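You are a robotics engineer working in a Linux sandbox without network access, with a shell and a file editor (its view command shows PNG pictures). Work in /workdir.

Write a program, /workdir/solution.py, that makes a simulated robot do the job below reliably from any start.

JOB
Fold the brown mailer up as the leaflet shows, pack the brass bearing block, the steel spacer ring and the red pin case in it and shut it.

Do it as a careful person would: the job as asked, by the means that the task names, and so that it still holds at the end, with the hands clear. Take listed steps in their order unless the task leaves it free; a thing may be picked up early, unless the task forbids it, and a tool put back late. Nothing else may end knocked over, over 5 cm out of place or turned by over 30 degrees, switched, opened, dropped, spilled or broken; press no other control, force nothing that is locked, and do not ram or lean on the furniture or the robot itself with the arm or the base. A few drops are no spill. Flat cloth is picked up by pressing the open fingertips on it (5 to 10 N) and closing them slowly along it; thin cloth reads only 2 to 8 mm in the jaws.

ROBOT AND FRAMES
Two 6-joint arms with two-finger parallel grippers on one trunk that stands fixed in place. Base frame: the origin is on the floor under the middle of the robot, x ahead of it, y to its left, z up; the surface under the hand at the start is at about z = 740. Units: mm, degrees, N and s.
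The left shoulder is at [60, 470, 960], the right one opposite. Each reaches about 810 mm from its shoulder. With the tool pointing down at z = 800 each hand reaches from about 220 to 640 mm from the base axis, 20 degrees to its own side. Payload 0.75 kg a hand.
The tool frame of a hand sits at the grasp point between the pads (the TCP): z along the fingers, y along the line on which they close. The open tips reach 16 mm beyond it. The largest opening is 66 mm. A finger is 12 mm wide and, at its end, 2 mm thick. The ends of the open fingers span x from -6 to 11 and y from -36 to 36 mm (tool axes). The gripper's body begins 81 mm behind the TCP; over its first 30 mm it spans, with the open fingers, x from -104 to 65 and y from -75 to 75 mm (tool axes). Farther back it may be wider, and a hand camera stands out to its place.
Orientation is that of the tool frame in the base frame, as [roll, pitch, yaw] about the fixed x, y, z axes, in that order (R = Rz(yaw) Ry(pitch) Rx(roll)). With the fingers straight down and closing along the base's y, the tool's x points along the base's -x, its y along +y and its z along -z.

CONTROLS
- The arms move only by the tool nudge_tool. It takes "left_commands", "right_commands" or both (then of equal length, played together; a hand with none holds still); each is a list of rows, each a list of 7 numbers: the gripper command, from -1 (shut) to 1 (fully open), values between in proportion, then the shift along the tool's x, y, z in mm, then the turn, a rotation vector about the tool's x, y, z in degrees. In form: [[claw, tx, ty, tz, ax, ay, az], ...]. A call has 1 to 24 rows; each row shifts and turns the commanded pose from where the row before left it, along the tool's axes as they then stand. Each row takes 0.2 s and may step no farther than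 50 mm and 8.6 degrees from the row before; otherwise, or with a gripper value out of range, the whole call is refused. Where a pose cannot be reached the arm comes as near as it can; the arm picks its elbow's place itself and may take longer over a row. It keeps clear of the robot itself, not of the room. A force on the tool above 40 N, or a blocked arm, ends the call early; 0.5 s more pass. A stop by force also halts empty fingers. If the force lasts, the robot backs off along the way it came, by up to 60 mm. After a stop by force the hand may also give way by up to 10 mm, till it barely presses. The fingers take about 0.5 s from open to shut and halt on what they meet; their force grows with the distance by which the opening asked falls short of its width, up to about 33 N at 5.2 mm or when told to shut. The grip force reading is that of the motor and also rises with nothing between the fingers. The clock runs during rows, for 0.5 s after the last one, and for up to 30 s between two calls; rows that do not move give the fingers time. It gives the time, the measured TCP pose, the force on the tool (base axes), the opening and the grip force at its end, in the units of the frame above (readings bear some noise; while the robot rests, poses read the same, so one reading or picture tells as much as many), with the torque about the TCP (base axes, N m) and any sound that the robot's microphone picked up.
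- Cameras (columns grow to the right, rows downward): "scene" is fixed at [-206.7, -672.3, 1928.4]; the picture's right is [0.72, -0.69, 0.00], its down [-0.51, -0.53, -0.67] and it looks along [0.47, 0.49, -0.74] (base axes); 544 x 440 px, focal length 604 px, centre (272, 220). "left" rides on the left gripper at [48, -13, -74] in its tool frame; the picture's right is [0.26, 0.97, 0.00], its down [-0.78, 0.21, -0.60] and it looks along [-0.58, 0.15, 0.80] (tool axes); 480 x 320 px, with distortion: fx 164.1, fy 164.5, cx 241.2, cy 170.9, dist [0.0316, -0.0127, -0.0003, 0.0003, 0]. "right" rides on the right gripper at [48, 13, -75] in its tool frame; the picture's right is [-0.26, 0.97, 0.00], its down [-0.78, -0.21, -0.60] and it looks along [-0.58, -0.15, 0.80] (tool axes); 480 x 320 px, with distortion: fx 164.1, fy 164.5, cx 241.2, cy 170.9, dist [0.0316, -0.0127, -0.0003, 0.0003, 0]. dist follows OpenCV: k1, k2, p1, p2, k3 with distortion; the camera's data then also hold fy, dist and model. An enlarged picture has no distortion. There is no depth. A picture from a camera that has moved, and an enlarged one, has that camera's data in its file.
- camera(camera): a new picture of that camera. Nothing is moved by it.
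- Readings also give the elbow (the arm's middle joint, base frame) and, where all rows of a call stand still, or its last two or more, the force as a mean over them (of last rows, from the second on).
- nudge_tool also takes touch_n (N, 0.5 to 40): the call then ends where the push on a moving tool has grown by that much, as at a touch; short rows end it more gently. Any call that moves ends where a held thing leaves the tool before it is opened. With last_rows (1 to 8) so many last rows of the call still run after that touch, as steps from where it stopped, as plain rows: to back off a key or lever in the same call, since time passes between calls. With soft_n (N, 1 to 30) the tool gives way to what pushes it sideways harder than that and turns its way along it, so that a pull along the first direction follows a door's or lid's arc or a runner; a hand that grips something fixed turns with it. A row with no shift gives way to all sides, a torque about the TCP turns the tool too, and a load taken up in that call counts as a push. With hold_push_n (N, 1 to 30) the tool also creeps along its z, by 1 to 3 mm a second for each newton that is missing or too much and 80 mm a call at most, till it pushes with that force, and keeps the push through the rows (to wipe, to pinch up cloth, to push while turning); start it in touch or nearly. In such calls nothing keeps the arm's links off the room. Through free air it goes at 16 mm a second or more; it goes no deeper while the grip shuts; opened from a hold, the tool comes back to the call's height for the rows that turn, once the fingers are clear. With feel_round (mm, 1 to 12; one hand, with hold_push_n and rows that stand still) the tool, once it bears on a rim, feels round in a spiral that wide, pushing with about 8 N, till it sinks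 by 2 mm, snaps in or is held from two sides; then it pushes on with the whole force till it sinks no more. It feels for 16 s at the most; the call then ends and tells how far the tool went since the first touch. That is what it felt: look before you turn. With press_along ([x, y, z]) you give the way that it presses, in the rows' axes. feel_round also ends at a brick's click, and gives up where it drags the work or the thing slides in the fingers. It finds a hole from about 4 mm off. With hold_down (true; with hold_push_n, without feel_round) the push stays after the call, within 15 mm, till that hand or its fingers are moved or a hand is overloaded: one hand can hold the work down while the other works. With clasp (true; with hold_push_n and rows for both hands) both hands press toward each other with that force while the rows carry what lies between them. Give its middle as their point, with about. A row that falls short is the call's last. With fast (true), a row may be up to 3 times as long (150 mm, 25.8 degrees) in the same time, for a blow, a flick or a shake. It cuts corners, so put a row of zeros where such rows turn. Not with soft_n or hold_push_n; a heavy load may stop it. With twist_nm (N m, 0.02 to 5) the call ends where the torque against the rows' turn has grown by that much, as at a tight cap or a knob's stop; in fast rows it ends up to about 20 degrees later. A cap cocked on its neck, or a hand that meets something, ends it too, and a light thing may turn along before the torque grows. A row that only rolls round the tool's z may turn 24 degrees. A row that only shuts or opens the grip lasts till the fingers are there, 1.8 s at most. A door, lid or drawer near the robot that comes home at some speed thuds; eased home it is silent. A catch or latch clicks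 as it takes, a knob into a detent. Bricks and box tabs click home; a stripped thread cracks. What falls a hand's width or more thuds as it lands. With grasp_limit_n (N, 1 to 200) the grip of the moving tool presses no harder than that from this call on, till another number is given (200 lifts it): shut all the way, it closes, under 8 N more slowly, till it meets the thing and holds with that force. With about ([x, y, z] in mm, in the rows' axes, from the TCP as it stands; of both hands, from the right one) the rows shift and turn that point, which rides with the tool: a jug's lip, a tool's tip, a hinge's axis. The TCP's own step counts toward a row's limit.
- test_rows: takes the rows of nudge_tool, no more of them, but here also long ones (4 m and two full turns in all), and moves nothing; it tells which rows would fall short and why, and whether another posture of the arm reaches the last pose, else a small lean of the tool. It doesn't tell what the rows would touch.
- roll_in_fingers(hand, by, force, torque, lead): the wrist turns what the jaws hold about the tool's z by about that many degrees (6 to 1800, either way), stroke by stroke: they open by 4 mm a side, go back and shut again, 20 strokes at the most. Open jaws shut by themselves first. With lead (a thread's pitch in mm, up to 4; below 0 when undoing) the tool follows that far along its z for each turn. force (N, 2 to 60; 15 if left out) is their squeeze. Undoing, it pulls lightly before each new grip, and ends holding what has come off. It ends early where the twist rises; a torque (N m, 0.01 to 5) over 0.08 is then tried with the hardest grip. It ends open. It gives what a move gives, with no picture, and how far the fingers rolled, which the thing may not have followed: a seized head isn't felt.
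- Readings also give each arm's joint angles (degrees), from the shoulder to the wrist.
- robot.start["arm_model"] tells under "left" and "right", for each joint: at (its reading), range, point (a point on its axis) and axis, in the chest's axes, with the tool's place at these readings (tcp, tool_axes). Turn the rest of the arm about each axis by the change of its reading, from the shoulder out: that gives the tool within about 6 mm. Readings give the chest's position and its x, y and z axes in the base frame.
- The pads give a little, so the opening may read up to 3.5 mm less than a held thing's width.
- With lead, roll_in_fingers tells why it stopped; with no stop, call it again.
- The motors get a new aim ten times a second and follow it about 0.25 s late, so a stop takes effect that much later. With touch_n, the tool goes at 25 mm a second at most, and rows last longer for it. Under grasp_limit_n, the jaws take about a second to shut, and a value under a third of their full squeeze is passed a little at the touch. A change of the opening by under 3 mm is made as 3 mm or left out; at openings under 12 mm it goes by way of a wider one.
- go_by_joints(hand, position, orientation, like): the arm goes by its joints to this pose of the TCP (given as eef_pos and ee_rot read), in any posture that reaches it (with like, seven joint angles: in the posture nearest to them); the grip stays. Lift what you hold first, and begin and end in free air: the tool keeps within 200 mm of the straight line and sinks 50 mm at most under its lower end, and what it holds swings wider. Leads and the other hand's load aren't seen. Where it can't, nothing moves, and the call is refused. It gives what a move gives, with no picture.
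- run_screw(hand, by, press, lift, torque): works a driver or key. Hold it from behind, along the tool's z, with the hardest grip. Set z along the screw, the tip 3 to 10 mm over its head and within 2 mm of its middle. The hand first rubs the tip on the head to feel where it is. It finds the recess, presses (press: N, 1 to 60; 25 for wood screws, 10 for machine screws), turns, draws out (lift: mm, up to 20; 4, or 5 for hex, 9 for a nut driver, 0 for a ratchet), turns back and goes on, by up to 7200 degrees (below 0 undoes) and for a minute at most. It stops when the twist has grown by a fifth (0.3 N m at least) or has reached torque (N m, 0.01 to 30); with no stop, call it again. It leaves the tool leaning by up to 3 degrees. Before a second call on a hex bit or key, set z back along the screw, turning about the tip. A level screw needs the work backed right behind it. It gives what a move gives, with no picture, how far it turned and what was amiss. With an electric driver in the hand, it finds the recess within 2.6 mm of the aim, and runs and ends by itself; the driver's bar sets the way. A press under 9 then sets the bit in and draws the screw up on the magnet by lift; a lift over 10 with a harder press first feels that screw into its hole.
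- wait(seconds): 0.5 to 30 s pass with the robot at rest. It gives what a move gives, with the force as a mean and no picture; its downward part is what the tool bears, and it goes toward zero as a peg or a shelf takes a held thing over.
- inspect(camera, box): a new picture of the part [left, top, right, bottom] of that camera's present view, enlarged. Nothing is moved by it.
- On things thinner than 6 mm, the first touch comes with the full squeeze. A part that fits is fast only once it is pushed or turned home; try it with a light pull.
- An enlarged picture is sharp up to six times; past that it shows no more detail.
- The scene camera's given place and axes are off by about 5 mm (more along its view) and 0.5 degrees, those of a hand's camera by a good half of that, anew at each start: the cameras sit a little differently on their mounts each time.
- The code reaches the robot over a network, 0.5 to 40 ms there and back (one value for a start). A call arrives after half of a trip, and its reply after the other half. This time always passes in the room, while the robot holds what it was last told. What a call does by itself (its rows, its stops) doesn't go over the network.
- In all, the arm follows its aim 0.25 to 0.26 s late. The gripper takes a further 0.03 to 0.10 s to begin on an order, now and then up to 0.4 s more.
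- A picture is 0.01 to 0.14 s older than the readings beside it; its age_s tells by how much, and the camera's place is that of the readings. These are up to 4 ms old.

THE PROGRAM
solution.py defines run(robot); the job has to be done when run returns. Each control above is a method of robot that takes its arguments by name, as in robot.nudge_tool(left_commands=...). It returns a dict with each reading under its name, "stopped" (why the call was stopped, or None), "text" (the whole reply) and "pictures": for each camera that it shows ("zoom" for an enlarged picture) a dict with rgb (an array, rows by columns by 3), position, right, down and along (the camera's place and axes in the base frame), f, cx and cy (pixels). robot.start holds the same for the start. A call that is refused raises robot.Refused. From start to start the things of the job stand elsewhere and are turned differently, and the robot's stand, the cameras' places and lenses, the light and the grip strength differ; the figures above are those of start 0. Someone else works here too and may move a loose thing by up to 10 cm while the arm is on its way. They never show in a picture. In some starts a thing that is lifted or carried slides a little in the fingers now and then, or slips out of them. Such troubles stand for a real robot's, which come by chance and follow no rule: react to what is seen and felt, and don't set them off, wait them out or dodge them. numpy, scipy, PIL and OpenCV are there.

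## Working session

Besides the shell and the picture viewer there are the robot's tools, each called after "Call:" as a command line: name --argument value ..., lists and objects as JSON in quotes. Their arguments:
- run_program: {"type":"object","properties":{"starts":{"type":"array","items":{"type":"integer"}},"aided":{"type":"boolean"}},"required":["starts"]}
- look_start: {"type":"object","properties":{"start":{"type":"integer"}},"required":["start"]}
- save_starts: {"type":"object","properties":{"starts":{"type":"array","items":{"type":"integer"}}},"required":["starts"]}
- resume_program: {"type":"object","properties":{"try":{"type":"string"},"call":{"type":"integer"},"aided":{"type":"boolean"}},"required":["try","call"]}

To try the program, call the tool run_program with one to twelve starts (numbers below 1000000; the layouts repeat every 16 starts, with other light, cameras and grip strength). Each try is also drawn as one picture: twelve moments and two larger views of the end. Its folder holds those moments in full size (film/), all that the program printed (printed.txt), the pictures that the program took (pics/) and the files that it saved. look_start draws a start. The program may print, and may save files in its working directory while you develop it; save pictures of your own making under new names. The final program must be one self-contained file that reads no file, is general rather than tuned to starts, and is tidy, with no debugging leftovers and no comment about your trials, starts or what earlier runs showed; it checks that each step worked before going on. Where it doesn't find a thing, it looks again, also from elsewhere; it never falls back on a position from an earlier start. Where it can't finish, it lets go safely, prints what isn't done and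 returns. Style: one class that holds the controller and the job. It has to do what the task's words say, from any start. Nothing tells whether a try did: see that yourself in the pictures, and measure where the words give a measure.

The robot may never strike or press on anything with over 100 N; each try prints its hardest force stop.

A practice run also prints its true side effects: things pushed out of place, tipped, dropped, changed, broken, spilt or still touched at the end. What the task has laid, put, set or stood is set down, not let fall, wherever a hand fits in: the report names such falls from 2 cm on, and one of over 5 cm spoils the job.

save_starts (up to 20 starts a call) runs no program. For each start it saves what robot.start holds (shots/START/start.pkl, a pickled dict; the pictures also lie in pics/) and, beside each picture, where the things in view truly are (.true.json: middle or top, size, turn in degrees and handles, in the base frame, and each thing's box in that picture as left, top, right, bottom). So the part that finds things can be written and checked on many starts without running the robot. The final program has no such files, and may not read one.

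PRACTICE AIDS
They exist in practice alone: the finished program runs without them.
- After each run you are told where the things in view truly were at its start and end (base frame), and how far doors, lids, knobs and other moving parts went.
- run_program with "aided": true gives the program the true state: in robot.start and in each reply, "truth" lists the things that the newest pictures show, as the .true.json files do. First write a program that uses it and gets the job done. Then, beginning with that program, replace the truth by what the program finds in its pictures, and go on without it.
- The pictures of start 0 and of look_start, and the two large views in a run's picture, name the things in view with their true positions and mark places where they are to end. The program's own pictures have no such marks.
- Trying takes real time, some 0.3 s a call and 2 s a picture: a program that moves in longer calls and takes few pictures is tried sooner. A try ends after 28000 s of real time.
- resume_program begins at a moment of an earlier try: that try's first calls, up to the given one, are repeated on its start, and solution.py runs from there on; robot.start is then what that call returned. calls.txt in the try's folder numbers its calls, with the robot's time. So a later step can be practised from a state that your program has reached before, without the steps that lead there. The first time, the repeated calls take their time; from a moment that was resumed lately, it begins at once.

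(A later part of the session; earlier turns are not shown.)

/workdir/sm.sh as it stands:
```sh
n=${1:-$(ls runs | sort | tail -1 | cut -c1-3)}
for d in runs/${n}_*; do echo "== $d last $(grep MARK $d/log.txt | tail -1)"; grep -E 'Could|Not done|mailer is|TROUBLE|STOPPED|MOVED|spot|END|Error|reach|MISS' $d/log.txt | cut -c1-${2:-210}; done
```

```bash
cd /workdir; bash sm.sh 058 190
```

```text
== runs/058_start10 last MARK 9 382 t 584.3
   NOTE 335 right hand out of reach, approached as far as the arm can row 1 (row 1: the arm can't take that pose from this posture; short by 0.0 mm and 3.0 degrees)
Could not fold the right side wall: the right outer panel stands at 2 degrees
TROUBLE 10 @ ['fold_side:1106', 'raise_side:1052', 'require:769']
Could not fold the right side wall: the right outer panel stands at -0 degrees
TROUBLE 10 @ ['fold_side:1106', 'raise_side:1052', 'require:769']
Could not fold the right side wall: the right outer panel stands at -0 degrees
TROUBLE 10 @ ['fold_side:1106', 'raise_side:1052', 'require:769']
Not done: fold the right side wall, seat the side walls, pack the steel spacer ring, pack the red pin case, pack the brass bearing block, bend the tuck, bend the left wing, bend the right wi
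END ('steel', [19.0, 440.0, 8.0], 0) ('brass', [17.0, -432.0, 8.0], 0) ('red p', [-131.0, 441.0, 9.0], 0)
== runs/058_start13 last MARK 9 356 t 547.5
   NOTE 384 left hand out of reach, approached as far as the arm can row 1 (row 1: the arm can't take that pose from this posture; short by 0.0 mm and 3.0 degrees)
400 rolled    r[-10 -127  90] e[1.3 -20.9 60.4] f[1 3 2] g26 box(-3,1,-0) lT82 rO80 rT39 rI2 MISS84
402 squeezed  r[-10 -129  94] e[-0.2 -20.8 66.8] f[-1 -8 4] g0 box(-3,1,-0) rfe88 rbe88 rO69 rT36 MISS87
404 back      r[-11 -105  83] e[-1.3 -1. 55.8] f[-1 -5 10] g0 box(-3,1,-0) rbe90 rO89 rT39 MISS81
406 sheared   r[-13 -144  74] e[-3.3 -31.2 47. ] f[1 -2 0] g0 box(-3,1,-0) rbe88 rO66 rT37 MISS96
408 back      r[-10 -105  95] e[-0.1 -0.7 67.6] f[-2 -6 5] g0 box(-3,1,-0) rO84 MISS91
410 sheared   r[-13 -142  88] e[-3.3 -28.5 60.8] f[-1 -15  6] g0 box(-3,1,-0) rO65 MISS96
   NOTE 411 right hand out of reach, approached as far as the arm can row 3 (row 3: joint 2 at its end (1 is at the shoulder); short by 8.0 mm and 1.0 degrees)
412 back      r[-15 -131  92] e[-5.4 -27.4 65. ] f[0 -3 5] g0 box(-3,1,-0) rO67 MISS91
414 sheared   r[-23 -174  72] e[-13.1 -60.8 44.6] f[1 2 0] g0 box(-3,1,-0) rO57 MISS96
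416 back      r[-17 -138  68] e[-6.8 -34.2 41. ] f[2 17 -2] g0 box(-3,1,-0) rO68 rT40 MISS91
418 sheared   r[-24 -171  87] e[-13.8 -58.3 59.8] f[-2 -15  5] g0 box(-3,1,-0) rO56 rT38 MISS96
Could not fold the right side wall: the right tabs did not click home
TROUBLE 10 @ ['fold_side:1114', 'close_side:1087']
   NOTE 423 right hand out of reach, approached as far as the arm can row 1 (row 1: joint 2 at its end (1 is at the shoulder); short by 15.0 mm and 1.0 degrees)
440 clamp     l[-65 52 52] e[-0.9 0.2 -3.7] f[-1 1 10] g2 box(0,2,1) rO49 rT33 MISS96
   NOTE 446 left hand out of reach, approached as far as the arm can row 1 (row 1: the arm can't take that pose from this posture; short by 0.0 mm and 3.0 degrees)
462 rolled    r[-11 -127  97] e[-0.4 -20.4 67.2] f[0 -8 4] g27 box(-2,-0,1) rbe88 rO77 rT44 MISS88
464 squeezed  r[-13 -129  96] e[-2.7 -21.5 69.3] f[-1 -10  4] g0 box(-2,-0,1) rO68 rT38 MISS90
466 back      r[-12 -106  82] e[-2.1 -2.4 54.6] f[1 3 8] g0 box(-2,-0,1) rfe89 rO84 rT74 rI4 MISS85
468 sheared   r[-16 -145  78] e[-6.1 -31.9 50.6] f[2 5 2] g0 box(-2,-0,1) rfe87 rO62 rT44 rI3 MISS99
470 back      r[-10 -107  93] e[-0.1 -3.2 65.8] f[-3 -11  2] g0 box(-2,-0,1) rfe89 rO83 rT42 MISS94
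472 sheared   r[-16 -142  92] e[-6.2 -29.1 65. ] f[-3 -14  6] g0 box(-2,-0,1) rfe87 rO63 MISS99
474 back      r[-11 -107  85] e[-1.1 -2.5 58.3] f[1 11 1] g0 box(-2,-0,1) rO75 rT77 rI8 MISS94
476 sheared   r[-13 -147  80] e[-3.5 -33.7 52.9] f[0 -12  2] g0 box(-2,-0,1) rbe86 rO55 rT56 rI2 MISS99
478 back      r[-12 -108  83] e[-1.8 -3.9 55.9] f[2 9 -1] g0 box(-2,-0,1) rbe88 rO74 rT82 rI4 MISS94
480 sheared   r[-12 -145  87] e[-1.9 -32.  59.5] f[-3 -15  5] g0 box(-2,-0,1) rbe86 rO51 rT62 rI2 MISS99
Could not fold the right side wall: the right tabs did not click home
TROUBLE 10 @ ['fold_side:1114', 'close_side:1087']
501 clamp     l[-65 53 51] e[-0.8 0.7 -4.9] f[-1 1 13] g2 box(1,7,1) F90 rO46 rT50 MISS99
   NOTE 507 left hand out of reach, approached as far as the arm can row 1 (row 1: the arm can't take that pose from this posture; short by 0.0 mm and 3.0 degrees)
523 rolled    r[-9 -129  96] e[1.9 -22.6 66.4] f[1 -7 5] g26 box(-3,-1,0) rO63 rT70 rI4 MISS88
525 squeezed  r[-9 -133  85] e[0.9 -24.6 57.6] f[1 3 1] g0 box(-3,-1,0) rO51 rT82 MISS90
527 back      r[-12 -107  90] e[-1.8 -3.4 62.8] f[-3 -19  9] g0 box(-3,-1,0) rbe88 rO69 rT78 MISS85
529 sheared   r[-11 -146  77] e[-1.3 -32.8 50.2] f[1 4 1] g0 box(-3,-1,0) rfe86 rbe85 rO49 MISS100
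531 back      r[-11 -106  95] e[-1.3 -1.8 68.4] f[-1 -3 3] g0 box(-3,-1,0) rfe88 rbe88 rO70 rT71 MISS94
533 sheared   r[-10 -144  91] e[-0.3 -31.  64.1] f[-1 -13  6] g0 box(-3,-1,0) rfe86 rbe85 rO48 rT67 MISS100
535 back      r[-11 -105  97] e[-1.1 -1.1 70. ] f[-1 0 4] g0 box(-3,-1,0) rfe88 rbe88 rO71 rT69 MISS94
537 sheared   r[-12 -147  76] e[-1.7 -33.7 49.3] f[1 -2 1] g0 box(-3,-1,0) rfe86 rbe86 rO52 rT71 MISS100
539 back      r[-10 -106  99] e[-0.2 -1.8 71.8] f[-1 -7 5] g0 box(-3,-1,0) rfe88 rbe88 rO73 rT63 rI2 MISS94
541 sheared   r[-11 -147  72] e[-1.1 -33.9 45.5] f[1 10 0] g0 box(-3,-1,0) rfe86 rbe85 rO46 rT86 rI5 MISS100
Could not fold the right side wall: the right tabs did not click home
TROUBLE 10 @ ['fold_side:1114', 'close_side:1087']
Not done: fold the right side wall, seat the side walls, pack the steel spacer ring, pack the red pin case, pack the brass bearing block, bend the tuck, bend the left wing, bend the right wi
   NOTE 546 right hand out of reach, approached as far as the arm can row 1 (row 1: joint 2 at its end (1 is at the shoulder); short by 25.0 mm and 2.0 degrees)
Could not take the hands away: the right arm fell short of its aim
547 all       box(3,9,-2) F89 B88 lfe90 lbe90 lw10 lO90 lT84 lI95 rfe86 rbe85 rO47 rT62 rI2 MISS100
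END ('steel', [-97.0, 226.0, 8.0], 0) ('brass', [233.0, -582.0, 8.0], 0) ('red p', [-234.0, 169.0, 9.0], 0)
== runs/058_start16 last MARK 19 607 t 916.9
 35 down      r[482 -317  6] e[0.6 1.1 0.9] f[-7 -4 3] g66 box(-2,-0,-0)  MISS15
The mailer is folded, packed and shut.
END ('steel', [-18.0, 10.0, 11.0], 0) ('brass', [8.0, -45.0, 11.0], 0) ('red p', [8.0, 55.0, 12.0], 0)
== runs/058_start19 last MARK 4 123 t 142.0
   spot 23 red p True [663.5 303.8 142. ] [658.0, 313.0, 749.0] 143.0 0
Could not raise the back wall: the back panel stands at 32 degrees
TROUBLE 5 @ ['raise_back:907', 'require:769']
Could not raise the back wall: the back panel stands at 46 degrees
TROUBLE 5 @ ['raise_back:907', 'require:769']
Could not raise the back wall: the back panel stands at 65 degrees
TROUBLE 5 @ ['raise_back:907', 'require:769']
Not done: raise the back wall, raise the front wall, fold the right ears in, fold the left ears in, fold the left side wall, fold the right side wall, seat the side walls, pack the steel spa
END ('steel', [-6.0, 500.0, 8.0], 0) ('brass', [298.0, -321.0, 8.0], 0) ('red p', [-149.0, 446.0, 9.0], 0)
== runs/058_start20 last MARK 19 643 t 968.8
STOPPED stopped in row 2 (left hand): the held thing left the tool; the commanded pose is now the measured one
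Could not pack the steel spacer ring: a move was stopped: stopped in row 2 (left hand): the held thing left the tool; the commanded pose is now the measured one
TROUBLE 12 @ ['pack:1268', 'pick:1213', 'move:285']
STOPPED stopped in row 1 (left hand): the held thing left the tool; the commanded pose is now the measured one
   MOVED 455 red p [428.0, 399.0, 749.0] [408.0, 400.0, 749.0] 160.0 0
   MOVED 537 brass [457.0, -34.0, 751.0] [469.0, -33.0, 751.0] -1.0 0
   MOVED 537 steel [435.0, 18.0, 751.0] [449.0, 20.0, 751.0] -17.0 0
   MOVED 537 red p [459.0, 63.0, 752.0] [475.0, 63.0, 752.0] -1.0 0
   MOVED 605 leafl [743.0, -27.0, 873.0] [750.0, -31.0, 873.0] -91.0 0
The mailer is folded, packed and shut.
END ('steel', [-16.0, 14.0, 11.0], 0) ('brass', [6.0, -38.0, 11.0], 0) ('red p', [10.0, 59.0, 12.0], 0)
== runs/058_start22 last MARK 19 639 t 953.9
   MOVED 532 brass [460.0, -41.0, 751.0] [479.0, -40.0, 751.0] -179.0 0
   MOVED 532 steel [426.0, 15.0, 751.0] [446.0, 16.0, 751.0] 133.0 0
   MOVED 532 red p [457.0, 66.0, 752.0] [478.0, 67.0, 752.0] 1.0 0
   MOVED 591 steel [448.0, 17.0, 751.0] [436.0, 16.0, 751.0] 135.0 0
   MOVED 591 red p [479.0, 68.0, 752.0] [466.0, 69.0, 752.0] 3.0 0
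   MOVED 600 leafl [749.0, 50.0, 873.0] [752.0, 49.0, 873.0] -91.0 0
The mailer is folded, packed and shut.
END ('steel', [-20.0, 9.0, 11.0], 0) ('brass', [11.0, -48.0, 11.0], 0) ('red p', [12.0, 60.0, 12.0], 0)
== runs/058_start30 last MARK 9 351 t 552.6
   NOTE 379 left hand out of reach, approached as far as the arm can row 1 (row 1: the arm can't take that pose from this posture; short by 0.0 mm and 3.0 degrees)
395 rolled    r[-7 -132  78] e[3.6 -26.1 48.2] f[0 13 -2] g26 box(-1,3,0) rO80 rT40 rI2 MISS89
397 squeezed  r[-8 -137  79] e[1.5 -28.7 52. ] f[1 -9 -1] g0 box(-1,3,0) rfe88 rbe87 rO66 rT38 MISS91
399 back      r[-10 -111  74] e[-0.1 -6.6 47.2] f[-1 9 6] g0 box(-1,3,0) rbe90 rO88 rT36 MISS86
401 sheared   r[-10 -149  72] e[-0.4 -36.5 45.1] f[0 -3 1] g0 box(-1,3,0) rbe87 rO63 rT38 MISS100
403 back      r[-11 -112  83] e[-1.3 -7.8 55.9] f[-1 -11 -1] g0 box(-1,3,0) rbe89 rO84 MISS95
405 sheared   r[-10 -149  74] e[-0.3 -35.7 47.3] f[1 -13  0] g0 box(-1,3,0) rbe87 rO62 rT40 MISS100
407 back      r[-12 -112  81] e[-1.9 -8. 53.7] f[0 -7 -2] g0 box(-1,3,0) rbe89 rO85 MISS95
409 sheared   r[-11 -151  68] e[-1.1 -38.  40.6] f[1 -9 0] g0 box(-1,3,0) rbe87 rO62 MISS100
411 back      r[-12 -111  81] e[-1.7 -7.1 53.8] f[-1 8 -1] g0 box(-1,3,0) rbe89 rO85 MISS95
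413 sheared   r[-11 -151  63] e[-1.1 -38.4 36.3] f[0 7 -2] g0 box(-1,3,0) rbe87 rO62 MISS100
Could not fold the right side wall: the right tabs did not click home
TROUBLE 10 @ ['fold_side:1114', 'close_side:1087']
434 clamp     l[-63 53 54] e[1.3 0.7 -1.9] f[2 -2 13] g3 box(4,5,1) rO57 rT37 MISS100
   NOTE 440 left hand out of reach, approached as far as the arm can row 1 (row 1: the arm can't take that pose from this posture; short by 0.0 mm and 4.0 degrees)
456 rolled    r[-8 -134  78] e[3.3 -27.3 48.8] f[4 18 -2] g26 box(0,3,-0) rfe85 rbe83 rO42 rT100 rI7 MISS89
458 squeezed  r[-9 -136  77] e[0.6 -27.5 50.2] f[4 17 -1] g0 box(0,3,-0) rbe81 rO33 rT97 MISS92
460 back      r[-11 -113  72] e[-0.6 -9.2 45. ] f[0 9 6] g0 box(0,3,-0) rfe95 rbe96 rO47 rT107 MISS87
462 sheared   r[-14 -151  67] e[-3.9 -37.7 40. ] f[0 -4 -1] g0 box(0,3,-0) rfe82 rbe78 rO26 rT97 MISS101
464 back      r[-13 -108  86] e[-3.3 -4.2 59.4] f[1 10 1] g0 box(0,3,-0) rfe86 rbe85 rO53 rT93 rI5 MISS96
466 sheared   r[-14 -149  76] e[-3.6 -36.3 48.6] f[-1 -13  1] g0 box(0,3,-0) rfe82 rbe78 rO28 MISS101
468 back      r[-12 -111  79] e[-2.3 -6.5 51.8] f[1 15 -2] g0 box(0,3,-0) F88 rfe86 rbe84 rO50 rT101 MISS96
470 sheared   r[-14 -148  78] e[-4.1 -35.3 50.5] f[2 5 1] g0 box(0,3,-0) rfe82 rbe78 rO28 rT91 MISS101
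472 back      r[-12 -108  93] e[-1.6 -3.7 65.5] f[-4 -14  2] g0 box(0,3,-0) rfe86 rbe84 rO50 MISS96
474 sheared   r[-14 -149  68] e[-3.6 -36.4 41. ] f[3 13 -3] g0 box(0,3,-0) rfe82 rbe78 rO28 rT97 MISS101
Could not fold the right side wall: the right tabs did not click home
TROUBLE 10 @ ['fold_side:1114', 'close_side:1087']
495 clamp     l[-63 53 52] e[1.3 1.4 -3.9] f[1 -2 10] g2 box(5,6,1) rO29 rT61 rI1 MISS101
   NOTE 501 left hand out of reach, approached as far as the arm can row 1 (row 1: the arm can't take that pose from this posture; short by 0.0 mm and 4.0 degrees)
517 rolled    r[-10 -129  85] e[0.9 -22.7 55.7] f[1 -1 0] g26 box(0,1,0) rfe66 rO7 rT52 MISS85
519 squeezed  r[-10 -132  77] e[0.1 -24.2 49.7] f[0 10 -2] g0 box(0,1,0)  MISS88
521 back      r[-9 -113  63] e[0.8 -9. 35.9] f[-1 -11  1] g0 box(0,1,0)  MISS82
523 sheared   r[-12 -147  70] e[-2. -34.5 43.3] f[0 -4 -1] g0 box(0,1,0)  MISS97
525 back      r[-10 -110  77] e[-0.3 -5.6 50.2] f[-1 -8 -1] g0 box(0,1,0)  MISS92
527 sheared   r[-13 -148  63] e[-2.9 -35.2 36. ] f[1 17 -4] g0 box(0,1,0)  MISS97
529 back      r[-11 -111  73] e[-0.8 -7.2 46.5] f[-1 1 -4] g0 box(0,1,0)  MISS92
531 sheared   r[-13 -146  74] e[-2.7 -33.4 46.7] f[0 -10  0] g0 box(0,1,0)  MISS97
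533 back      r[-11 -110  72] e[-0.6 -6.3 44.7] f[1 20 -2] g0 box(0,1,0)  MISS92
535 sheared   r[-13 -149  62] e[-3.1 -36.4 34.9] f[1 19 -3] g0 box(0,1,0)  MISS97
Could not fold the right side wall: the right tabs did not click home
TROUBLE 10 @ ['fold_side:1114', 'close_side:1087']
Not done: fold the right side wall, seat the side walls, pack the steel spacer ring, pack the red pin case, pack the brass bearing block, bend the tuck, bend the left wing, bend the right wi
544 all       box(0,1,0) F89 B88 lfe90 lbe90 lw9 lO90 lT83 lI97 rfe67 rbe77 rO7 rT52 MISS97
END ('steel', [-95.0, 233.0, 8.0], 0) ('brass', [242.0, -573.0, 8.0], 0) ('red p', [-230.0, 175.0, 9.0], 0)
== runs/058_start44 last MARK 8 311 t 490.3
Could not fold the left side wall: the left tabs did not click home
TROUBLE 9 @ ['fold_side:1114', 'close_side:1087']
Could not fold the left side wall: the left tabs did not click home
TROUBLE 9 @ ['fold_side:1114', 'close_side:1087']
Could not fold the left side wall: the left tabs did not click home
TROUBLE 9 @ ['fold_side:1114', 'close_side:1087']
Not done: fold the left side wall, fold the right side wall, seat the side walls, pack the steel spacer ring, pack the red pin case, pack the brass bearing block, bend the tuck, bend the lef
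END ('steel', [22.0, 437.0, 8.0], 0) ('brass', [17.0, -437.0, 8.0], 0) ('red p', [-135.0, 437.0, 9.0], 0)
== runs/058_start5 last MARK 9 386 t 594.7
STOPPED stopped in row 5 (right hand): the held thing left the tool; the commanded pose is now the measured one
Could not set the brass bearing block aside: a move was stopped: stopped in row 5 (right hand): the held thing left the tool; the commanded pose is now the measured one
TROUBLE 2 @ ['set_aside:1251', 'park:1242', 'travel:250']
   NOTE 280 left hand out of reach, approached as far as the arm can row 1 (row 1: the arm can't take that pose from this posture; short by 0.0 mm and 3.0 degrees)
   NOTE 414 left hand out of reach, approached as far as the arm can row 1 (row 1: the arm can't take that pose from this posture; short by 0.0 mm and 3.0 degrees)
430 rolled    r[ 4 -130  74] e[14.8 -24.  44.7] f[5 10 0] g26 box(-9,1,-4) lT82 lI98 rO84 rT47 rI1 MISS81
432 squeezed  r[ 0 -132  73] e[10.5 -24.2 46.2] f[4 14 -2] g0 box(-11,-1,-5) rbe88 rO72 rT49 MISS83
434 back      r[ 2 -109  76] e[11.6 -5.3 49.4] f[0 3 14] g0 box(-11,-0,-5) rbe90 rO90 rT30 MISS78
436 sheared   r[-4 -144  74] e[6.1 -30.8 46.6] f[2 -9 1] g0 box(-12,-1,-6) rfe88 rbe87 rO62 rT51 MISS93
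438 back      r[ 0 -110  76] e[9.8 -6.3 49.1] f[0 6 3] g0 box(-12,-1,-5) rfe90 rbe90 rO90 rT31 MISS87
440 sheared   r[-3 -145  69] e[7. -31.9 42.1] f[3 13 0] g0 box(-12,-1,-5) rfe88 rbe87 rO62 rT53 MISS93
442 back      r[-1 -110  77] e[9.2 -6.4 50.5] f[-1 -20  1] g0 box(-13,-2,-5) lT84 lI97 rfe90 rbe90 rO90 rT30 MISS87
444 sheared   r[-4 -146  70] e[6.1 -33.4 42.7] f[2 -11 -2] g0 box(-13,-2,-5) rfe88 rbe87 rO61 rT53 MISS93
446 back      r[-1 -111  79] e[8.6 -6.5 52.3] f[-2 -21  2] g0 box(-12,-3,-6) rfe90 rbe90 rO90 rT32 MISS87
448 sheared   r[-4 -144  73] e[6.1 -31.1 45.6] f[1 -11  0] g0 box(-12,-3,-5) lT86 lI95 rfe88 rbe87 rO63 rT52 MISS93
Could not fold the right side wall: the right tabs did not click home
TROUBLE 10 @ ['fold_side:1114', 'close_side:1087']
Could not fold the right side wall: the mailer does not look as it should
TROUBLE 10 @ ['look:728']
475 all       l[-290 217 201] e[0.6 0.5 0.6] f[8 -3 0] g66 r[-273 -345 201] e[0.2 -1.1 0.5] f[10 2 0] g66 box(-420,-184,66) F90 B88 lfe90 lbe90 lw9 lO90 lT85 lI94 rfe87 rbe85 rO48 rT34 MISS9
Could not fold the right side wall: the mailer does not look as it should
TROUBLE 10 @ ['look:728']
Not done: fold the right side wall, seat the side walls, pack the steel spacer ring, pack the red pin case, pack the brass bearing block, bend the tuck, bend the left wing, bend the right wi
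END ('steel', [-278.0, 415.0, 8.0], 0) ('brass', [-264.0, -454.0, 8.0], 0) ('red p', [-425.0, 408.0, 9.0], 0)
== runs/058_start7 last MARK 9 351 t 540.1
   NOTE 241 left hand out of reach, approached as far as the arm can row 1 (row 1: the arm can't take that pose from this posture; short by 0.0 mm and 4.0 degrees)
   NOTE 379 left hand out of reach, approached as far as the arm can row 1 (row 1: the arm can't take that pose from this posture; short by 0.0 mm and 3.0 degrees)
395 rolled    r[-7 -127  82] e[4.2 -20.9 52.4] f[4 13 1] g29 box(-13,-1,-2) rfe88 rbe87 rO66 rT82 rI5 MISS79
397 squeezed  r[-8 -129  87] e[2.5 -21.3 59.9] f[-2 -14  2] g0 box(-13,-1,-2) rO57 rT72 MISS82
399 back      r[-8 -107  75] e[1.6 -2.8 47.8] f[-7 -23  6] g0 box(-13,-1,-2) rO68 rT95 rI7 MISS76
401 sheared   r[-13 -143  73] e[-2.8 -30.1 45.8] f[2 9 1] g0 box(-13,-1,-2) rbe85 rO50 rT82 rI4 MISS92
403 back      r[-14 -105  78] e[-3.6 -0.7 51. ] f[-4 -13  1] g0 box(-13,-1,-2) rbe89 rO82 MISS86
405 sheared   r[-13 -141  76] e[-2.8 -27.6 49.1] f[2 7 2] g0 box(-13,-1,-2) rbe86 rO58 rT68 rI2 MISS92
407 back      r[-11 -104  78] e[-1.4 0.3 50.7] f[4 18 2] g0 box(-13,-1,-2) rbe89 rO88 rT73 MISS86
409 sheared   r[-14 -139  81] e[-4.4 -26.4 54.1] f[2 2 3] g0 box(-13,-1,-2) rbe86 rO59 rT59 MISS92
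411 back      r[-14 -105  75] e[-4.3 -0.6 47.5] f[-3 -7 0] g0 box(-13,-1,-2) rbe88 rO74 rT96 rI5 MISS86
413 sheared   r[-14 -143  71] e[-3.7 -30.2 43.8] f[-2 -8 0] g0 box(-14,-1,-2) rfe86 rbe84 rO45 rT90 MISS92
Could not fold the right side wall: the right tabs did not click home
TROUBLE 10 @ ['fold_side:1114', 'close_side:1087']
   NOTE 416 left hand out of reach, approached as far as the arm can row 1 (row 1: the arm can't take that pose from this posture; short by 0.0 mm and 4.0 degrees)
435 clamp     l[-45 53 74] e[19.4 1. 18.9] f[6 2 28] g0 box(14,-10,-11) rO48 rT55 rI2 MISS92
Could not fold the right side wall: the right tabs did not click home
TROUBLE 10 @ ['fold_side:1114', 'close_side:1087']
   NOTE 502 left hand out of reach, approached as far as the arm can row 1 (row 1: the arm can't take that pose from this posture; short by 0.0 mm and 4.0 degrees)
518 rolled    r[-8 -128  93] e[2.5 -21.3 63.6] f[-1 -16  3] g27 box(2,1,-0) F89 lT84 lI96 rO9 rT84 MISS84
520 squeezed  r[-9 -128 100] e[1. -19.8 73. ] f[-1 -15  5] g0 box(2,1,-0)  MISS87
522 back      r[-11 -111  63] e[-0.5 -7. 35.7] f[0 8 1] g0 box(2,1,-0)  MISS81
524 sheared   r[-10 -141  94] e[-0.2 -28.3 66.6] f[0 -23  9] g0 box(2,1,-0)  MISS96
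526 back      r[-11 -110  71] e[-0.9 -5.8 43.8] f[1 21 -4] g0 box(2,1,-0)  MISS91
528 sheared   r[-10 -140  92] e[-0.2 -27.4 65.1] f[1 -9 6] g0 box(2,1,-0)  MISS96
530 back      r[-10 -107  83] e[-0.1 -3.1 56.4] f[1 7 0] g0 box(2,1,-0)  MISS91
532 sheared   r[-11 -139  99] e[-1.2 -26.  72.3] f[1 -8 9] g0 box(2,1,-0)  MISS96
534 back      r[-9 -109  73] e[0.9 -4.8 46. ] f[1 19 -3] g0 box(2,1,-0)  MISS91
536 sheared   r[-11 -140  98] e[-0.5 -26.6 71.4] f[-1 -15  9] g0 box(2,1,-0)  MISS96
Could not fold the right side wall: the right tabs did not click home
TROUBLE 10 @ ['fold_side:1114', 'close_side:1087']
Not done: fold the right side wall, seat the side walls, pack the steel spacer ring, pack the red pin case, pack the brass bearing block, bend the tuck, bend the left wing, bend the right wi
   NOTE 539 left hand out of reach, approached as far as the arm can row 1 (row 1: the arm can't take that pose from this posture; short by 0.0 mm and 4.0 degrees)
546 all       box(3,0,-0) F89 B89 lfe90 lbe90 lw10 lO90 lT84 lI96 rfe70 rbe76 rO9 rT84 MISS96
END ('steel', [-174.0, 193.0, 8.0], 0) ('brass', [181.0, -569.0, 8.0], 0) ('red p', [-14.0, 264.0, 9.0], 0)
== runs/058_start8 last MARK 19 620 t 938.1
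   MOVED 27 steel [519.0, 308.0, 748.0] [517.0, 285.0, 748.0] -100.0 0
   MOVED 28 steel [517.0, 285.0, 748.0] [512.0, 230.0, 748.0] -102.0 0
   MOVED 572 red p [458.0, 57.0, 752.0] [446.0, 58.0, 752.0] 2.0 0
   MOVED 600 red p [445.0, 58.0, 752.0] [456.0, 53.0, 752.0] -2.0 0
   MOVED 619 leafl [742.0, 69.0, 873.0] [747.0, 67.0, 873.0] -92.0 0
The mailer is folded, packed and shut.
END ('steel', [-23.0, 7.0, 11.0], 0) ('brass', [2.0, -52.0, 11.0], 0) ('red p', [3.0, 52.0, 12.0], 0)
== runs/058_start9 last MARK 19 648 t 980.2
   MOVED 74 red p [574.0, 275.0, 749.0] [552.0, 284.0, 749.0] 143.0 0
   MOVED 75 red p [552.0, 284.0, 749.0] [513.0, 299.0, 749.0] 142.0 0
   MOVED 541 brass [461.0, -42.0, 751.0] [473.0, -43.0, 751.0] 179.0 0
   MOVED 541 steel [429.0, 15.0, 751.0] [442.0, 14.0, 751.0] -171.0 0
   MOVED 541 red p [453.0, 61.0, 752.0] [468.0, 60.0, 752.0] -1.0 0
The mailer is folded, packed and shut.
END ('steel', [-24.0, 7.0, 11.0], 0) ('brass', [6.0, -49.0, 11.0], 0) ('red p', [2.0, 53.0, 12.0], 0)
```

```bash
cd /workdir && cat > sm.sh <<'E'
n=${1:-$(ls runs | sort | tail -1 | cut -c1-3)}
for d in runs/${n}_*; do echo "== $d last $(grep MARK $d/log.txt | tail -1)"; grep -E 'Could|mailer is|STOPPED|MOVED.*leaf|spot|Error|reach|MISS' $d/log.txt | grep -v 'short by 0.0' | cut -c1-${2:-130} | head -${3:-5}; done
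E
sed -n '/^MARK 9 /,/sheared/p' runs/058_start30/log.txt | cut -c1-200; sed -n '/^MARK 9 /,/sheared/p' runs/058_start16/log.txt | cut -c1-200; sed -n 372,396p runs/058_start30/calls.txt | cut -c1-150
```

```text
MARK 9 351 t 552.6
359 clamp     l[-66 55 52] e[-1.6 2.6 -3.7] f[-3 1 13] g2 box(0,4,0) F91 lid0 lw9
364 fit 0.00 x 449(-1) y 3(-1) yaw -0(-0)
366 tipped    l[-52 50 75] e[1.6 0.6 -0.5] f[-8 6 0] g2 r[-10 -268  57] e[0.4 -0.8 0.8] f[2 -1 4] g66 box(5,-1,1) tilt10 
369 lowered   l[-62 53 51] e[1.5 4.2 -4.1] f[4 -2 12] g2 r[-12 -222  30] e[2.2 0.9 -0.8] f[-6 -3 4] g66 box(4,3,1) rO4 rT2 rI2
370 scoop     r[-11 -207  30] e[3.1 -2.3 -1.1] f[-6 -4 4] g66 box(5,4,1) rT4 rI3
371 up        r[-10 -72 144] e[3.8 -2.4 -0.7] f[-7 -8 2] g66 box(6,4,1) rfe90 rbe90 rO90 rT11 rI9
375 fit 0.09 x 453(-2) y 6(-1) yaw 1(-0) rO 48(+2) rT -2(-3)
378 flat      r[-2 -114  82] e[7. -2.4 3.5] f[-5 -10  4] g66 box(2,1,0) B88 rT65 rI12
   NOTE 379 left hand out of reach, approached as far as the arm can row 1 (row 1: the arm can't take that pose from this posture; short by 0.0 mm and 3.0 degrees)
385 fit 0.04 x 463(-1) y 189(-4) yaw -26(-0) B 87(-1) F 89(-1)
395 rolled    r[-7 -132  78] e[3.6 -26.1 48.2] f[0 13 -2] g26 box(-1,3,0) rO80 rT40 rI2 MISS89
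397 squeezed  r[-8 -137  79] e[1.5 -28.7 52. ] f[1 -9 -1] g0 box(-1,3,0) rfe88 rbe87 rO66 rT38 MISS91
399 back      r[-10 -111  74] e[-0.1 -6.6 47.2] f[-1 9 6] g0 box(-1,3,0) rbe90 rO88 rT36 MISS86
401 sheared   r[-10 -149  72] e[-0.4 -36.5 45.1] f[0 -3 1] g0 box(-1,3,0) rbe87 rO63 rT38 MISS100
MARK 9 329 t 520.1
337 clamp     l[-66 51 54] e[-1.3 -0.6 -1.3] f[-1 0 15] g2 box(-3,-1,-1) F90 B89 lid0
342 fit 0.00 x 449(+2) y 0(+1) yaw -1(+0)
344 tipped    l[-53 50 74] e[1. -0.6 -1.1] f[-8 6 1] g2 r[-8 -266  57] e[0.5 -1.4 0.9] f[2 -1 4] g66 box(1,-0,1) tilt9 
347 lowered   l[-62 52 54] e[2.1 1.7 -1.5] f[4 -1 15] g2 r[-11 -224  32] e[2.6 -0.9 1. ] f[-6 -2 4] g66 box(2,3,1) rO4 rT2 rI2
348 scoop     r[-6 -216  31] e[7.8 -10.7  0.2] f[-6 -8 4] g66 box(2,4,1) 
349 up        r[-9 -71 147] e[5.3 -1.9 2.1] f[-7 -7 1] g66 box(3,4,2) lI99 rfe90 rO90 rT9 rI8
353 fit 0.02 x 455(+3) y 3(-1) yaw 1(+0) rO 47(-44) rT 2(+1)
356 flat      r[ 0 -113  85] e[8.6 -1.7 7. ] f[-4 -7 4] g66 box(-3,1,-0) B88 rbe90 rT56 rI13
363 fit 0.03 x 455(+3) y 5(+0) yaw 1(+0) B 87(-1) F 92(+3)
371 rolled    r[-9 -99 37] e[1.5 7.7 7.3] f[-5 -4 3] g27 box(-3,1,-0) lT81 rT98 rI63
373 squeezed  r[-9 -98 39] e[1. 10.2 11.6] f[-8 -9 7] g24 box(-3,1,-0) rT89 rI74
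375 back      r[-8 -101  37] e[1.8 2.9 10.2] f[2 5 4] g9 box(-3,2,-0) rT70 rI110
   NOTE 376 heard click, click
377 sheared   r[-7 -106  36] e[3.1 7.2 8.9] f[-5 -8 12] g17 box(-3,2,-0) rT80 rI101
372 585.3 s wait
373 587.6 s nudge_tool
374 587.6 s inspect
375 587.6 s camera
376 589.3 s nudge_tool
377 592.5 s nudge_tool
378 592.5 s camera
379 594.2 s nudge_tool
380 596.2 s nudge_tool
381 599.1 s go_by_joints
382 600.8 s nudge_tool
383 601.5 s nudge_tool
384 601.5 s inspect
385 601.6 s camera
386 602.8 s nudge_tool
387 605.2 s nudge_tool
388 606.3 s nudge_tool
389 607.4 s nudge_tool
390 609.3 s nudge_tool
391 610.4 s nudge_tool
392 615.4 s nudge_tool
393 620.4 s nudge_tool
394 622.8 s nudge_tool
395 622.8 s camera
396 624.6 s nudge_tool
```

```bash
cd /workdir && sed -n 355,366p runs/058_start16/calls.txt | tr '\n' ';'; echo; sed -n 377,386p runs/058_start30/calls.txt| tr '\n' ';'; echo; sed -n 333,342p runs/058_start10/calls.txt| tr '\n' ';'; echo;  sed -n 239,248p runs/058_start7/calls.txt| tr '\n' ';'; echo; sed -n '/^MARK 6 /,/^MARK 7/p' runs/058_start7/log.txt | cut -c1-200;  sed -n '/^MARK 8 /,/^MARK 9/p' runs/058_start10/log.txt | cut -c1-200; ls runs/058_start30 runs/058_start30/pics | head -80 | tr '\n' ' '; head -c 600 runs/058_start30/printed.txt
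```

```text
355 558.8 s nudge_tool;356 558.8 s camera;357 561.1 s nudge_tool;358 562.9 s nudge_tool;359 568.2 s nudge_tool;360 569.1 s nudge_tool;361 569.9 s nudge_tool;362 569.9 s inspect;363 569.9 s camera;364 570.8 s nudge_tool;365 574.0 s nudge_tool;366 575.5 s nudge_tool;
377 592.5 s nudge_tool;378 592.5 s camera;379 594.2 s nudge_tool;380 596.2 s nudge_tool;381 599.1 s go_by_joints;382 600.8 s nudge_tool;383 601.5 s nudge_tool;384 601.5 s inspect;385 601.6 s camera;386 602.8 s nudge_tool;
333 512.8 s nudge_tool;334 512.8 s camera;335 514.6 s nudge_tool;336 516.3 s nudge_tool;337 519.2 s go_by_joints;338 520.5 s nudge_tool;339 521.3 s nudge_tool;340 521.3 s inspect;341 521.3 s camera;342 522.2 s nudge_tool;
239 352.0 s wait;240 354.5 s nudge_tool;241 356.3 s nudge_tool;242 358.0 s nudge_tool;243 360.8 s go_by_joints;244 365.8 s nudge_tool;245 368.1 s nudge_tool;246 368.8 s nudge_tool;247 368.9 s inspect;248 368.9 s camera;
MARK 6 216 t 299.1
223 clamp     l[-72 53 53] e[-0.6 1.5 -1.8] f[3 -1 14] g3 box(2,-2,-1) F84 B73 lfe-0 rfe-0
225 fit 0.03 x 449(-3) y -0(+2) yaw -1(+0) F 85(+1)
231 front ear r[-34 -75 14] e[3.4 -3.1 -0.5] f[-7 -6 5] g0 box(4,-1,-0) rfe137
238 back ear  r[35 -79 20] e[-0.5 -1.1 -1.5] f[-9 -6 5] g0 box(4,-1,-0) rfe80 rbe130
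   NOTE 241 left hand out of reach, approached as far as the arm can row 1 (row 1: the arm can't take that pose from this posture; short by 0.0 mm and 4.0 degrees)
249 fit 0.03 x 452(-3) y 5(+2) yaw -3(+0) F 85(+2) B 72(-1) rfe 83(+3~7) rbe 76(-0)
MARK 7 250 t 370.3
MARK 8 307 t 473.6
315 clamp     r[-65 -53 54] e[-0.6 -0.8 -1.2] f[5 6 12] g2 box(4,4,1) F91 lbe78
320 fit 0.04 x 453(-1) y 0(-4) yaw -0(-1)
322 tipped    l[-16 263 55] e[1. -0.3 -1.4] f[3 1 3] g66 r[-56 -53 77] e[0.6 -0.6 1.4] f[-7 -7 2] g2 box(3,4,0) tilt10 
325 lowered   l[-13 223 30] e[0.9 0.1 -0.8] f[-7 2 4] g66 r[-67 -55 54] e[0.4 -2.9 -1.2] f[-1 -3 14] g2 box(3,1,0) lO4 lT2
326 scoop     l[-13 207 29] e[1.1 2. -1.8] f[-8 3 5] g66 box(3,1,0) lO5 lT4 lI3
327 up        l[-9 74 143] e[5.4 4.2 -2. ] f[-9 8 2] g66 box(3,1,0) lfe90 lbe91 lO90 lT10 lI8
331 fit 0.05 x 454(-2) y -2(-3) yaw -0(-0) lO 47(+1) lT 1(+0)
334 flat      l[-2 116 84] e[7.1 4.2 5.3] f[-8 13 7] g65 box(2,3,0) lbe97 lT44 lI34
   NOTE 335 right hand out of reach, approached as far as the arm can row 1 (row 1: the arm can't take that pose from this posture; short by 0.0 mm and 3.0 degrees)
341 fit 0.05 x 454(-2) y -11(-3) yaw 1(-0) B 71(-0) F 87(+3)
348 lid       r[55 -79 151] e[1.5 1.5 2.4] f[9 5 3] g2 box(1,3,0) F85 B90 lid6 lbe90 lI31
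350 rolled    l[26 112 62] e[36.5 5.7 32.2] f[-3 15 17] g31 box(16,7,-8) lT96 lI66 rw-2
352 squeezed  l[26 105 65] e[36.1 -2.7 37.5] f[-3 14 19] g19 box(16,7,-8) 
354 back      l[16 105 59] e[26.1 0.5 32.4] f[8 -4 14] g14 box(11,5,-5) lI68
356 sheared   l[27 105 67] e[36.8 -8.2 40. ] f[-6 17 23] g21 box(17,6,-8) tilt2 tk-9
358 back      l[11 102 59] e[20.9 -2.4 32. ] f[4 -2 15] g14 box(9,2,-5) lid4 tk-2
360 sheared   l[10 102 57] e[20.2 -10.9 29.6] f[-2 10 24] g21 box(8,2,-4) 
362 back      l[5 101 54] e[15.2 -3.3 27.2] f[2 -2 15] g14 box(5,2,-3) lT90 lI76
364 sheared   l[5 100 52] e[14.9 -13.1 25.3] f[-4 9 20] g22 box(4,1,-3) lid2 lT86 lI80
366 back      l[1 100 51] e[11.4 -3.6 23.8] f[1 -1 13] g9 box(3,0,-2) lid4 lT70 lI110
   NOTE 367 heard click, click
368 sheared   l[2 102 48] e[12.4 -10.9 20.7] f[-4 10 19] g15 box(3,-1,-2) F87 lid2 lT81 lI100
381 fit 0.00 x 455(-2) y -15(-3) yaw -1(-0) F 91(+3) B 90(-1) lO 94(+4)
MARK 9 382 t 584.3
runs/058_start30: calls.txt film film.png log.txt marks.pkl pics printed.txt solution.py  runs/058_start30/pics: 000_left.json 000_left.png 000_right.json 000_right.png 000_scene.json 000_scene.png 003_zoom.json 003_zoom.png 004_zoom.json 004_zoom.png 005_left.json 005_left.png 006_right.json 006_right.png 007_scene.json 007_scene.png 008_zoom.json 008_zoom.png 010_left.json 010_left.png 011_right.json 011_right.png 014_left.json 014_left.png 015_right.json 015_right.png 017_left.json 017_left.png 018_right.json 018_right.png 021_left.json 021_left.png 022_right.json 022_right.png 024_left.json 024_left.png 025_right.json 025_right.png 033_left.json 033_left.png 037_left.json 037_left.png 052_left.json 052_left.png 063_right.json 063_right.png 067_right.json 067_right.png 079_right.json 079_right.png 091_left.json 091_left.png 094_left.json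 094_left.png 110_left.json 110_left.png 119_zoom.json 119_zoom.png 120_left.json 120_left.png 121_right.json 121_right.png 139_zoom.json 139_zoom.png 140_left.json 140_left.png 141_right.json 141_right.png 150_zoom.json 
```

```bash
cd /workdir && for d in runs/05[4-8]_*; do for n in $(grep "short by 0.0" $d/log.txt | awk '{print $2}'); do echo -n "$d $n: "; sed -n "$((n-1)),$((n+3))p" $d/calls.txt | awk '{if(NR>1) printf "%s %.1f; ", $4, $2-p; p=$2}'; echo; done; done; sed -n '/^MARK 7 /,/^MARK 9/p' runs/057_start10/log.txt | cut -c1-200 | head -30
```

```text
runs/056_start1 258: nudge_tool 1.9; nudge_tool 2.1; nudge_tool 1.7; go_by_joints 2.9; 
runs/056_start1 456: nudge_tool 1.7; nudge_tool 2.1; nudge_tool 1.8; go_by_joints 2.9; 
runs/056_start13 247: nudge_tool 1.4; nudge_tool 2.1; nudge_tool 1.7; go_by_joints 3.0; 
runs/056_start5 251: nudge_tool 1.8; nudge_tool 2.1; nudge_tool 1.7; go_by_joints 3.0; 
runs/056_start5 386: nudge_tool 1.8; nudge_tool 2.1; nudge_tool 1.8; go_by_joints 3.0; 
runs/057_start1 255: nudge_tool 1.8; nudge_tool 2.1; nudge_tool 1.9; go_by_joints 3.0; 
runs/057_start1 406: nudge_tool 1.8; nudge_tool 2.1; nudge_tool 1.7; go_by_joints 3.0; 
runs/057_start10 303: nudge_tool 1.7; nudge_tool 2.2; nudge_tool 1.7; go_by_joints 2.9; 
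runs/057_start10 341: nudge_tool 1.9; nudge_tool 2.2; nudge_tool 1.7; go_by_joints 3.0; 
runs/057_start13 251: nudge_tool 1.4; nudge_tool 2.1; nudge_tool 1.9; go_by_joints 3.0; 
runs/057_start13 398: nudge_tool 1.9; nudge_tool 2.1; nudge_tool 1.7; go_by_joints 3.0; 
runs/057_start15 387: nudge_tool 1.8; nudge_tool 2.1; nudge_tool 1.8; go_by_joints 3.0; 
runs/057_start7 244: nudge_tool 1.7; nudge_tool 2.2; nudge_tool 1.7; go_by_joints 2.9; 
runs/057_start7 391: nudge_tool 1.3; nudge_tool 2.1; nudge_tool 1.7; go_by_joints 3.0; 
runs/058_start10 335: nudge_tool 1.8; nudge_tool 1.7; go_by_joints 2.9; nudge_tool 1.3; 
runs/058_start13 384: nudge_tool 1.8; nudge_tool 1.8; go_by_joints 2.9; nudge_tool 1.3; 
runs/058_start13 446: nudge_tool 1.3; nudge_tool 1.8; go_by_joints 2.9; nudge_tool 1.3; 
runs/058_start13 507: nudge_tool 1.3; nudge_tool 1.9; go_by_joints 2.9; nudge_tool 1.3; 
runs/058_start30 379: nudge_tool 1.7; nudge_tool 2.0; go_by_joints 2.9; nudge_tool 1.7; 
runs/058_start30 440: nudge_tool 2.2; nudge_tool 1.8; go_by_joints 2.9; nudge_tool 2.1; 
runs/058_start30 501: nudge_tool 1.8; nudge_tool 1.7; go_by_joints 2.9; nudge_tool 1.8; 
runs/058_start5 280: nudge_tool 2.1; nudge_tool 2.0; go_by_joints 2.8; nudge_tool 5.0; 
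runs/058_start5 414: nudge_tool 1.8; nudge_tool 1.9; go_by_joints 3.0; nudge_tool 1.3; 
runs/058_start7 241: nudge_tool 1.8; nudge_tool 1.7; go_by_joints 2.8; nudge_tool 5.0; 
runs/058_start7 379: nudge_tool 1.3; nudge_tool 1.8; go_by_joints 2.8; nudge_tool 1.4; 
runs/058_start7 416: nudge_tool 1.7; nudge_tool 1.7; nudge_tool 1.9; nudge_tool 2.2; 
runs/058_start7 502: nudge_tool 1.3; nudge_tool 1.7; go_by_joints 2.9; nudge_tool 1.3; 
runs/058_start7 539: nudge_tool 1.8; nudge_tool 1.5; nudge_tool 1.7; nudge_tool 2.5; 
MARK 7 277 t 422.6
285 clamp     r[-74 -51 55] e[-2.7 0.6 -0.6] f[4 7 13] g2 box(3,5,1) rbe78
287 fit 0.04 x 450(-3) y 2(-3) yaw 0(-1) F 86(+2)
293 front ear l[-34 75 14] e[3.  2.8 -0.4] f[-8 6 4] g0 box(3,3,1) lfe139
300 back ear  l[36 78 23] e[-0.4 0.2 0.1] f[-9 7 4] g0 box(3,3,1) lfe82 lbe131
   NOTE 303 right hand out of reach, approached as far as the arm can row 1 (row 1: the arm can't take that pose from this posture; short by 0.0 mm and 4.0 degrees)
312 fit 0.03 x 450(-2) y 1(-4) yaw 0(-1) F 86(+3) B 71(-0) lfe 82(+0~8) lbe 81(+4~2)
MARK 8 313 t 495.1
321 clamp     r[-64 -52 53] e[0.2 0. -2.1] f[0 1 12] g2 box(4,4,1) F92 lbe77 rfe63
326 fit 0.04 x 452(-2) y 0(-4) yaw 0(-1)
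328 tipped    l[-14 262 55] e[0.5 -1.2 -1. ] f[2 1 4] g66 r[-57 -52 76] e[-0.1 0.3 -0.3] f[-9 -5 2] g2 box(4,4,-0) tilt10 
331 lowered   l[-13 222 30] e[1. -1.2 -0.9] f[-7 2 3] g66 r[-65 -54 53] e[1.4 -2. -2. ] f[-2 -3 14] g2 box(4,1,-0) lO4 lT2
332 scoop     l[-7 217 29] e[6.6 12.2 -2.1] f[-8 10 5] g66 box(5,-0,-0) lI2
333 up        l[-11 71 144] e[3.  2.1 -0.4] f[-9 9 2] g66 box(6,-1,-1) F90 lfe90 lbe91 lO90 lT9 lI8
337 fit 0.05 x 455(-3) y -4(-3) yaw -1(-0) lO 47(+1) lT 1(-0~2)
340 flat      l[0 114 75] e[6.8 4.5 5.1] f[-11 13  8] g65 box(2,3,0) lbe97 lT45 lI30
   NOTE 341 right hand out of reach, approached as far as the arm can row 1 (row 1: the arm can't take that pose from this posture; short by 0.0 mm and 3.0 degrees)
348 fit 0.05 x 457(-2) y -9(-3) yaw -2(-1) B 70(-1) F 92(+2)
355 lid       r[56 -80 149] e[1.9 0.3 0.8] f[10 6 1] g2 box(1,0,1) B90 lid6 lbe90 lT46 lI25
357 closed    l[-5 91 74] e[3.3 -2.8 5.9] f[-5 9 6] g32 box(0,0,1) F87 lT65
359 half      l[-3 90 61] e[6.3 -5.8 12.1] f[-8 15 8] g28 box(1,-1,1) lT99
361 rolled    l[22 108 62] e[32.5 2.1 32.5] f[-3 14 16] g31 box(14,4,-6) lI64 rw-2
363 squeezed  l[21 103 64] e[31.3 -5.3 36.9] f[-4 13 19] g19 box(14,5,-6) 
365 back      l[11 102 59] e[21.1 -2.3 32.4] f[8 -4 12] g14 box(8,4,-4) 
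367 sheared   l[23 103 66] e[32.8 -9.6 38.7] f[-5 16 22] g21 box(15,5,-7) tilt2 tk-9
369 back      l[5 99 58] e[15.4 -4.6 31.1] f[2 -3 16] g14 box(6,1,-3) lid4 tk-2 lT96 lI68
371 sheared   l[5 100 56] e[15.4 -13.1 28.6] f[-3 8 22] g21 box(6,1,-3) 
373 back      l[2 99 53] e[11.6 -4.8 26.2] f[2 -2 13] g14 box(4,1,-2) lT90 lI75
375 sheared   l[1 98 51] e[11. -14.6 23.6] f[-3 8 19] g22 box(3,1,-2) lid2 lT86 lI79
377 back      l[-3 99 50] e[6.9 -4.9 22.9] f[0 -2 12] g9 box(1,-1,-1) lw5 lT69 lI111
```

```bash
cd /workdir && for d in runs/056_* runs/058_*; do echo "$d $(sed -n '/^MARK 8 /,/^MARK 9/p' $d/log.txt | grep -c sheared)"; sed -n '/^MARK 8 /,/^MARK 9/p' $d/log.txt | grep -E " (lid|rolled)  " | head -2| cut -c4-150; done
```

```text
runs/056_start1 12
 lid       r[64 -76 151] e[-0.2 3.8 2.3] f[7 5 3] g2 box(2,-3,-0) F89 B90 lid2 lbe90 lI26
 rolled    l[-11 100 32] e[-0.3 -6.2 2.7] f[-4 4 3] g26 box(2,-3,-0) F84 lT85 lI82
runs/056_start13 12
 lid       r[66 -85 149] e[2.1 -4.8 0.1] f[9 3 3] g2 box(-7,-3,-1) F89 B84 lid7 lbe90
 rolled    l[-12 100 35] e[-0.8 -5.9 6. ] f[-5 7 4] g27 box(-7,-2,-1) F84 lT83 lI82
runs/056_start2 12
 lid       r[65 -81 151] e[1.3 -1.3 2.3] f[8 4 3] g2 box(-5,-4,-2) F89 B86 lid5 lbe90 lI25
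 rolled    l[-11 99 35] e[0.2 -7.6 5.5] f[-5 5 4] g26 box(-5,-4,-2) F82 lT63 lI102
runs/056_start5 1
 lid       r[65 -81 148] e[0.8 -0.6 -1.1] f[8 2 3] g2 box(-5,-2,-1) B88 lid4 lbe90 lI30
 rolled    l[-9 101 36] e[1.5 -5.7 6.3] f[-6 7 6] g28 box(-5,-2,-1) F86 lT98 lI65
runs/056_start6 1
 lid       r[65 -81 149] e[1.2 -1.  0.6] f[9 4 3] g2 box(-4,0,-1) B87 lid4 lbe90
 rolled    l[-11 99 35] e[0.2 -7.6 5.7] f[-5 6 5] g27 box(-4,0,-1) F85 lT92 lI72
runs/056_start7 0
runs/056_start8 12
 lid       r[65 -81 152] e[1.3 -0.7 3.6] f[9 4 4] g2 box(-7,-5,-1) B87 lid4 lbe90
 rolled    l[-13 100 31] e[-1.7 -5.9 2. ] f[-4 4 4] g26 box(-7,-5,-1) F83 lT78 lI90
runs/056_start9 1
 lid       r[63 -78 150] e[-1.3 2.4 1.6] f[9 4 3] g2 box(-6,-2,0) B90 lid3 lbe90 lT50 lI23
 rolled    l[-10 100 36] e[0.7 -6.2 6.6] f[-5 5 4] g27 box(-6,-2,0) F86 lT98 lI64
runs/058_start10 4
 lid       r[55 -79 151] e[1.5 1.5 2.4] f[9 5 3] g2 box(1,3,0) F85 B90 lid6 lbe90 lI31
 rolled    l[26 112 62] e[36.5 5.7 32.2] f[-3 15 17] g31 box(16,7,-8) lT96 lI66 rw-2
runs/058_start13 1
 lid       r[55 -78 152] e[1.6 2.2 3.9] f[9 6 3] g2 box(-4,-1,-1) B90 lid7 lbe90 lw8
 rolled    l[-7 100 39] e[4.3 -6.4 9.1] f[0 1 6] g27 box(1,-2,-3) F86 lid4 lw10 lT99 lI62
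runs/058_start16 1
 lid       r[57 -80 153] e[3.1 -0.3 4.4] f[7 3 4] g2 box(-7,-3,-2) B70 lid6 lbe90
 rolled    l[-10 99 34] e[0.4 -7.5 4.2] f[-6 7 4] g28 box(-7,-3,-2) F86 lT98 lI65
runs/058_start19 0
runs/058_start20 2
 lid       r[56 -81 151] e[2.8 -0.7 2.3] f[8 4 3] g2 box(-5,-0,-1) lid6 lbe90
 rolled    l[21 110 61] e[31.7 4.1 31.7] f[-2 12 15] g29 box(9,4,-8) F87 tk-5 lT98 lI64 rw-3
runs/058_start22 2
 lid       r[54 -78 151] e[0.4 1.7 2.2] f[10 5 3] g2 box(-3,0,-0) lid6 lbe90
 rolled    l[23 109 62] e[33.8 3.2 32.2] f[-3 14 16] g29 box(11,5,-8) F88 lT92 lI72 rw-3
runs/058_start30 1
 lid       r[56 -79 150] e[2.2 0.6 1.3] f[9 4 2] g2 box(-2,-1,-1) B90 lid5 lbe90 lT47 lI24
 rolled    l[-4 100 40] e[6.4 -6.3 10.4] f[0 -1 6] g27 box(2,0,-3) F86 lT98 lI61
runs/058_start44 12
 lid       r[57 -83 149] e[3.1 -3.3 1.1] f[9 2 3] g2 box(-3,-3,-2) B89 lid6 lfe90 lbe90 lT38
 rolled    l[23 110 61] e[33.9 3.6 31.2] f[-4 13 17] g29 box(10,2,-8) F84 tk-5 lT81 lI84
runs/058_start5 1
 lid       r[57 -82 151] e[3.2 -1.9 2.4] f[8 4 3] g2 box(-5,-3,-2) F90 B90 lid6 lbe90 lT48 lI25
 rolled    l[-8 100 37] e[3. -5.8 7.8] f[-8 8 9] g28 box(-1,-3,-3) F86 lT98 lI62
runs/058_start7 2
 lid       r[56 -80 149] e[2.7 -0.2 0.6] f[11 4 1] g2 box(3,-4,-1) B90 lid6 lbe90 lw8 lI24
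 rolled    l[23 112 60] e[33.7 5.9 30.8] f[-2 12 16] g30 box(19,1,-9) F87 lT98 lI64 rw-3
runs/058_start8 1
 lid       r[58 -81 153] e[4.1 -1.3 4.4] f[8 3 3] g2 box(-6,-7,-1) F90 lid6 lbe90 lI36
 rolled    l[-11 98 34] e[-0. -7.8 4.8] f[-7 8 6] g28 box(-4,-6,-2) F88 lT98 lI64
runs/058_start9 4
 lid       r[56 -78 150] e[2.6 1.8 1.2] f[10 5 2] g2 box(-6,-3,-1) B90 lid6 lbe90
 rolled    l[25 113 62] e[36.1 6.3 32.1] f[-2 13 17] g30 box(9,1,-9) F87 lT98 lI64 rw-3
```

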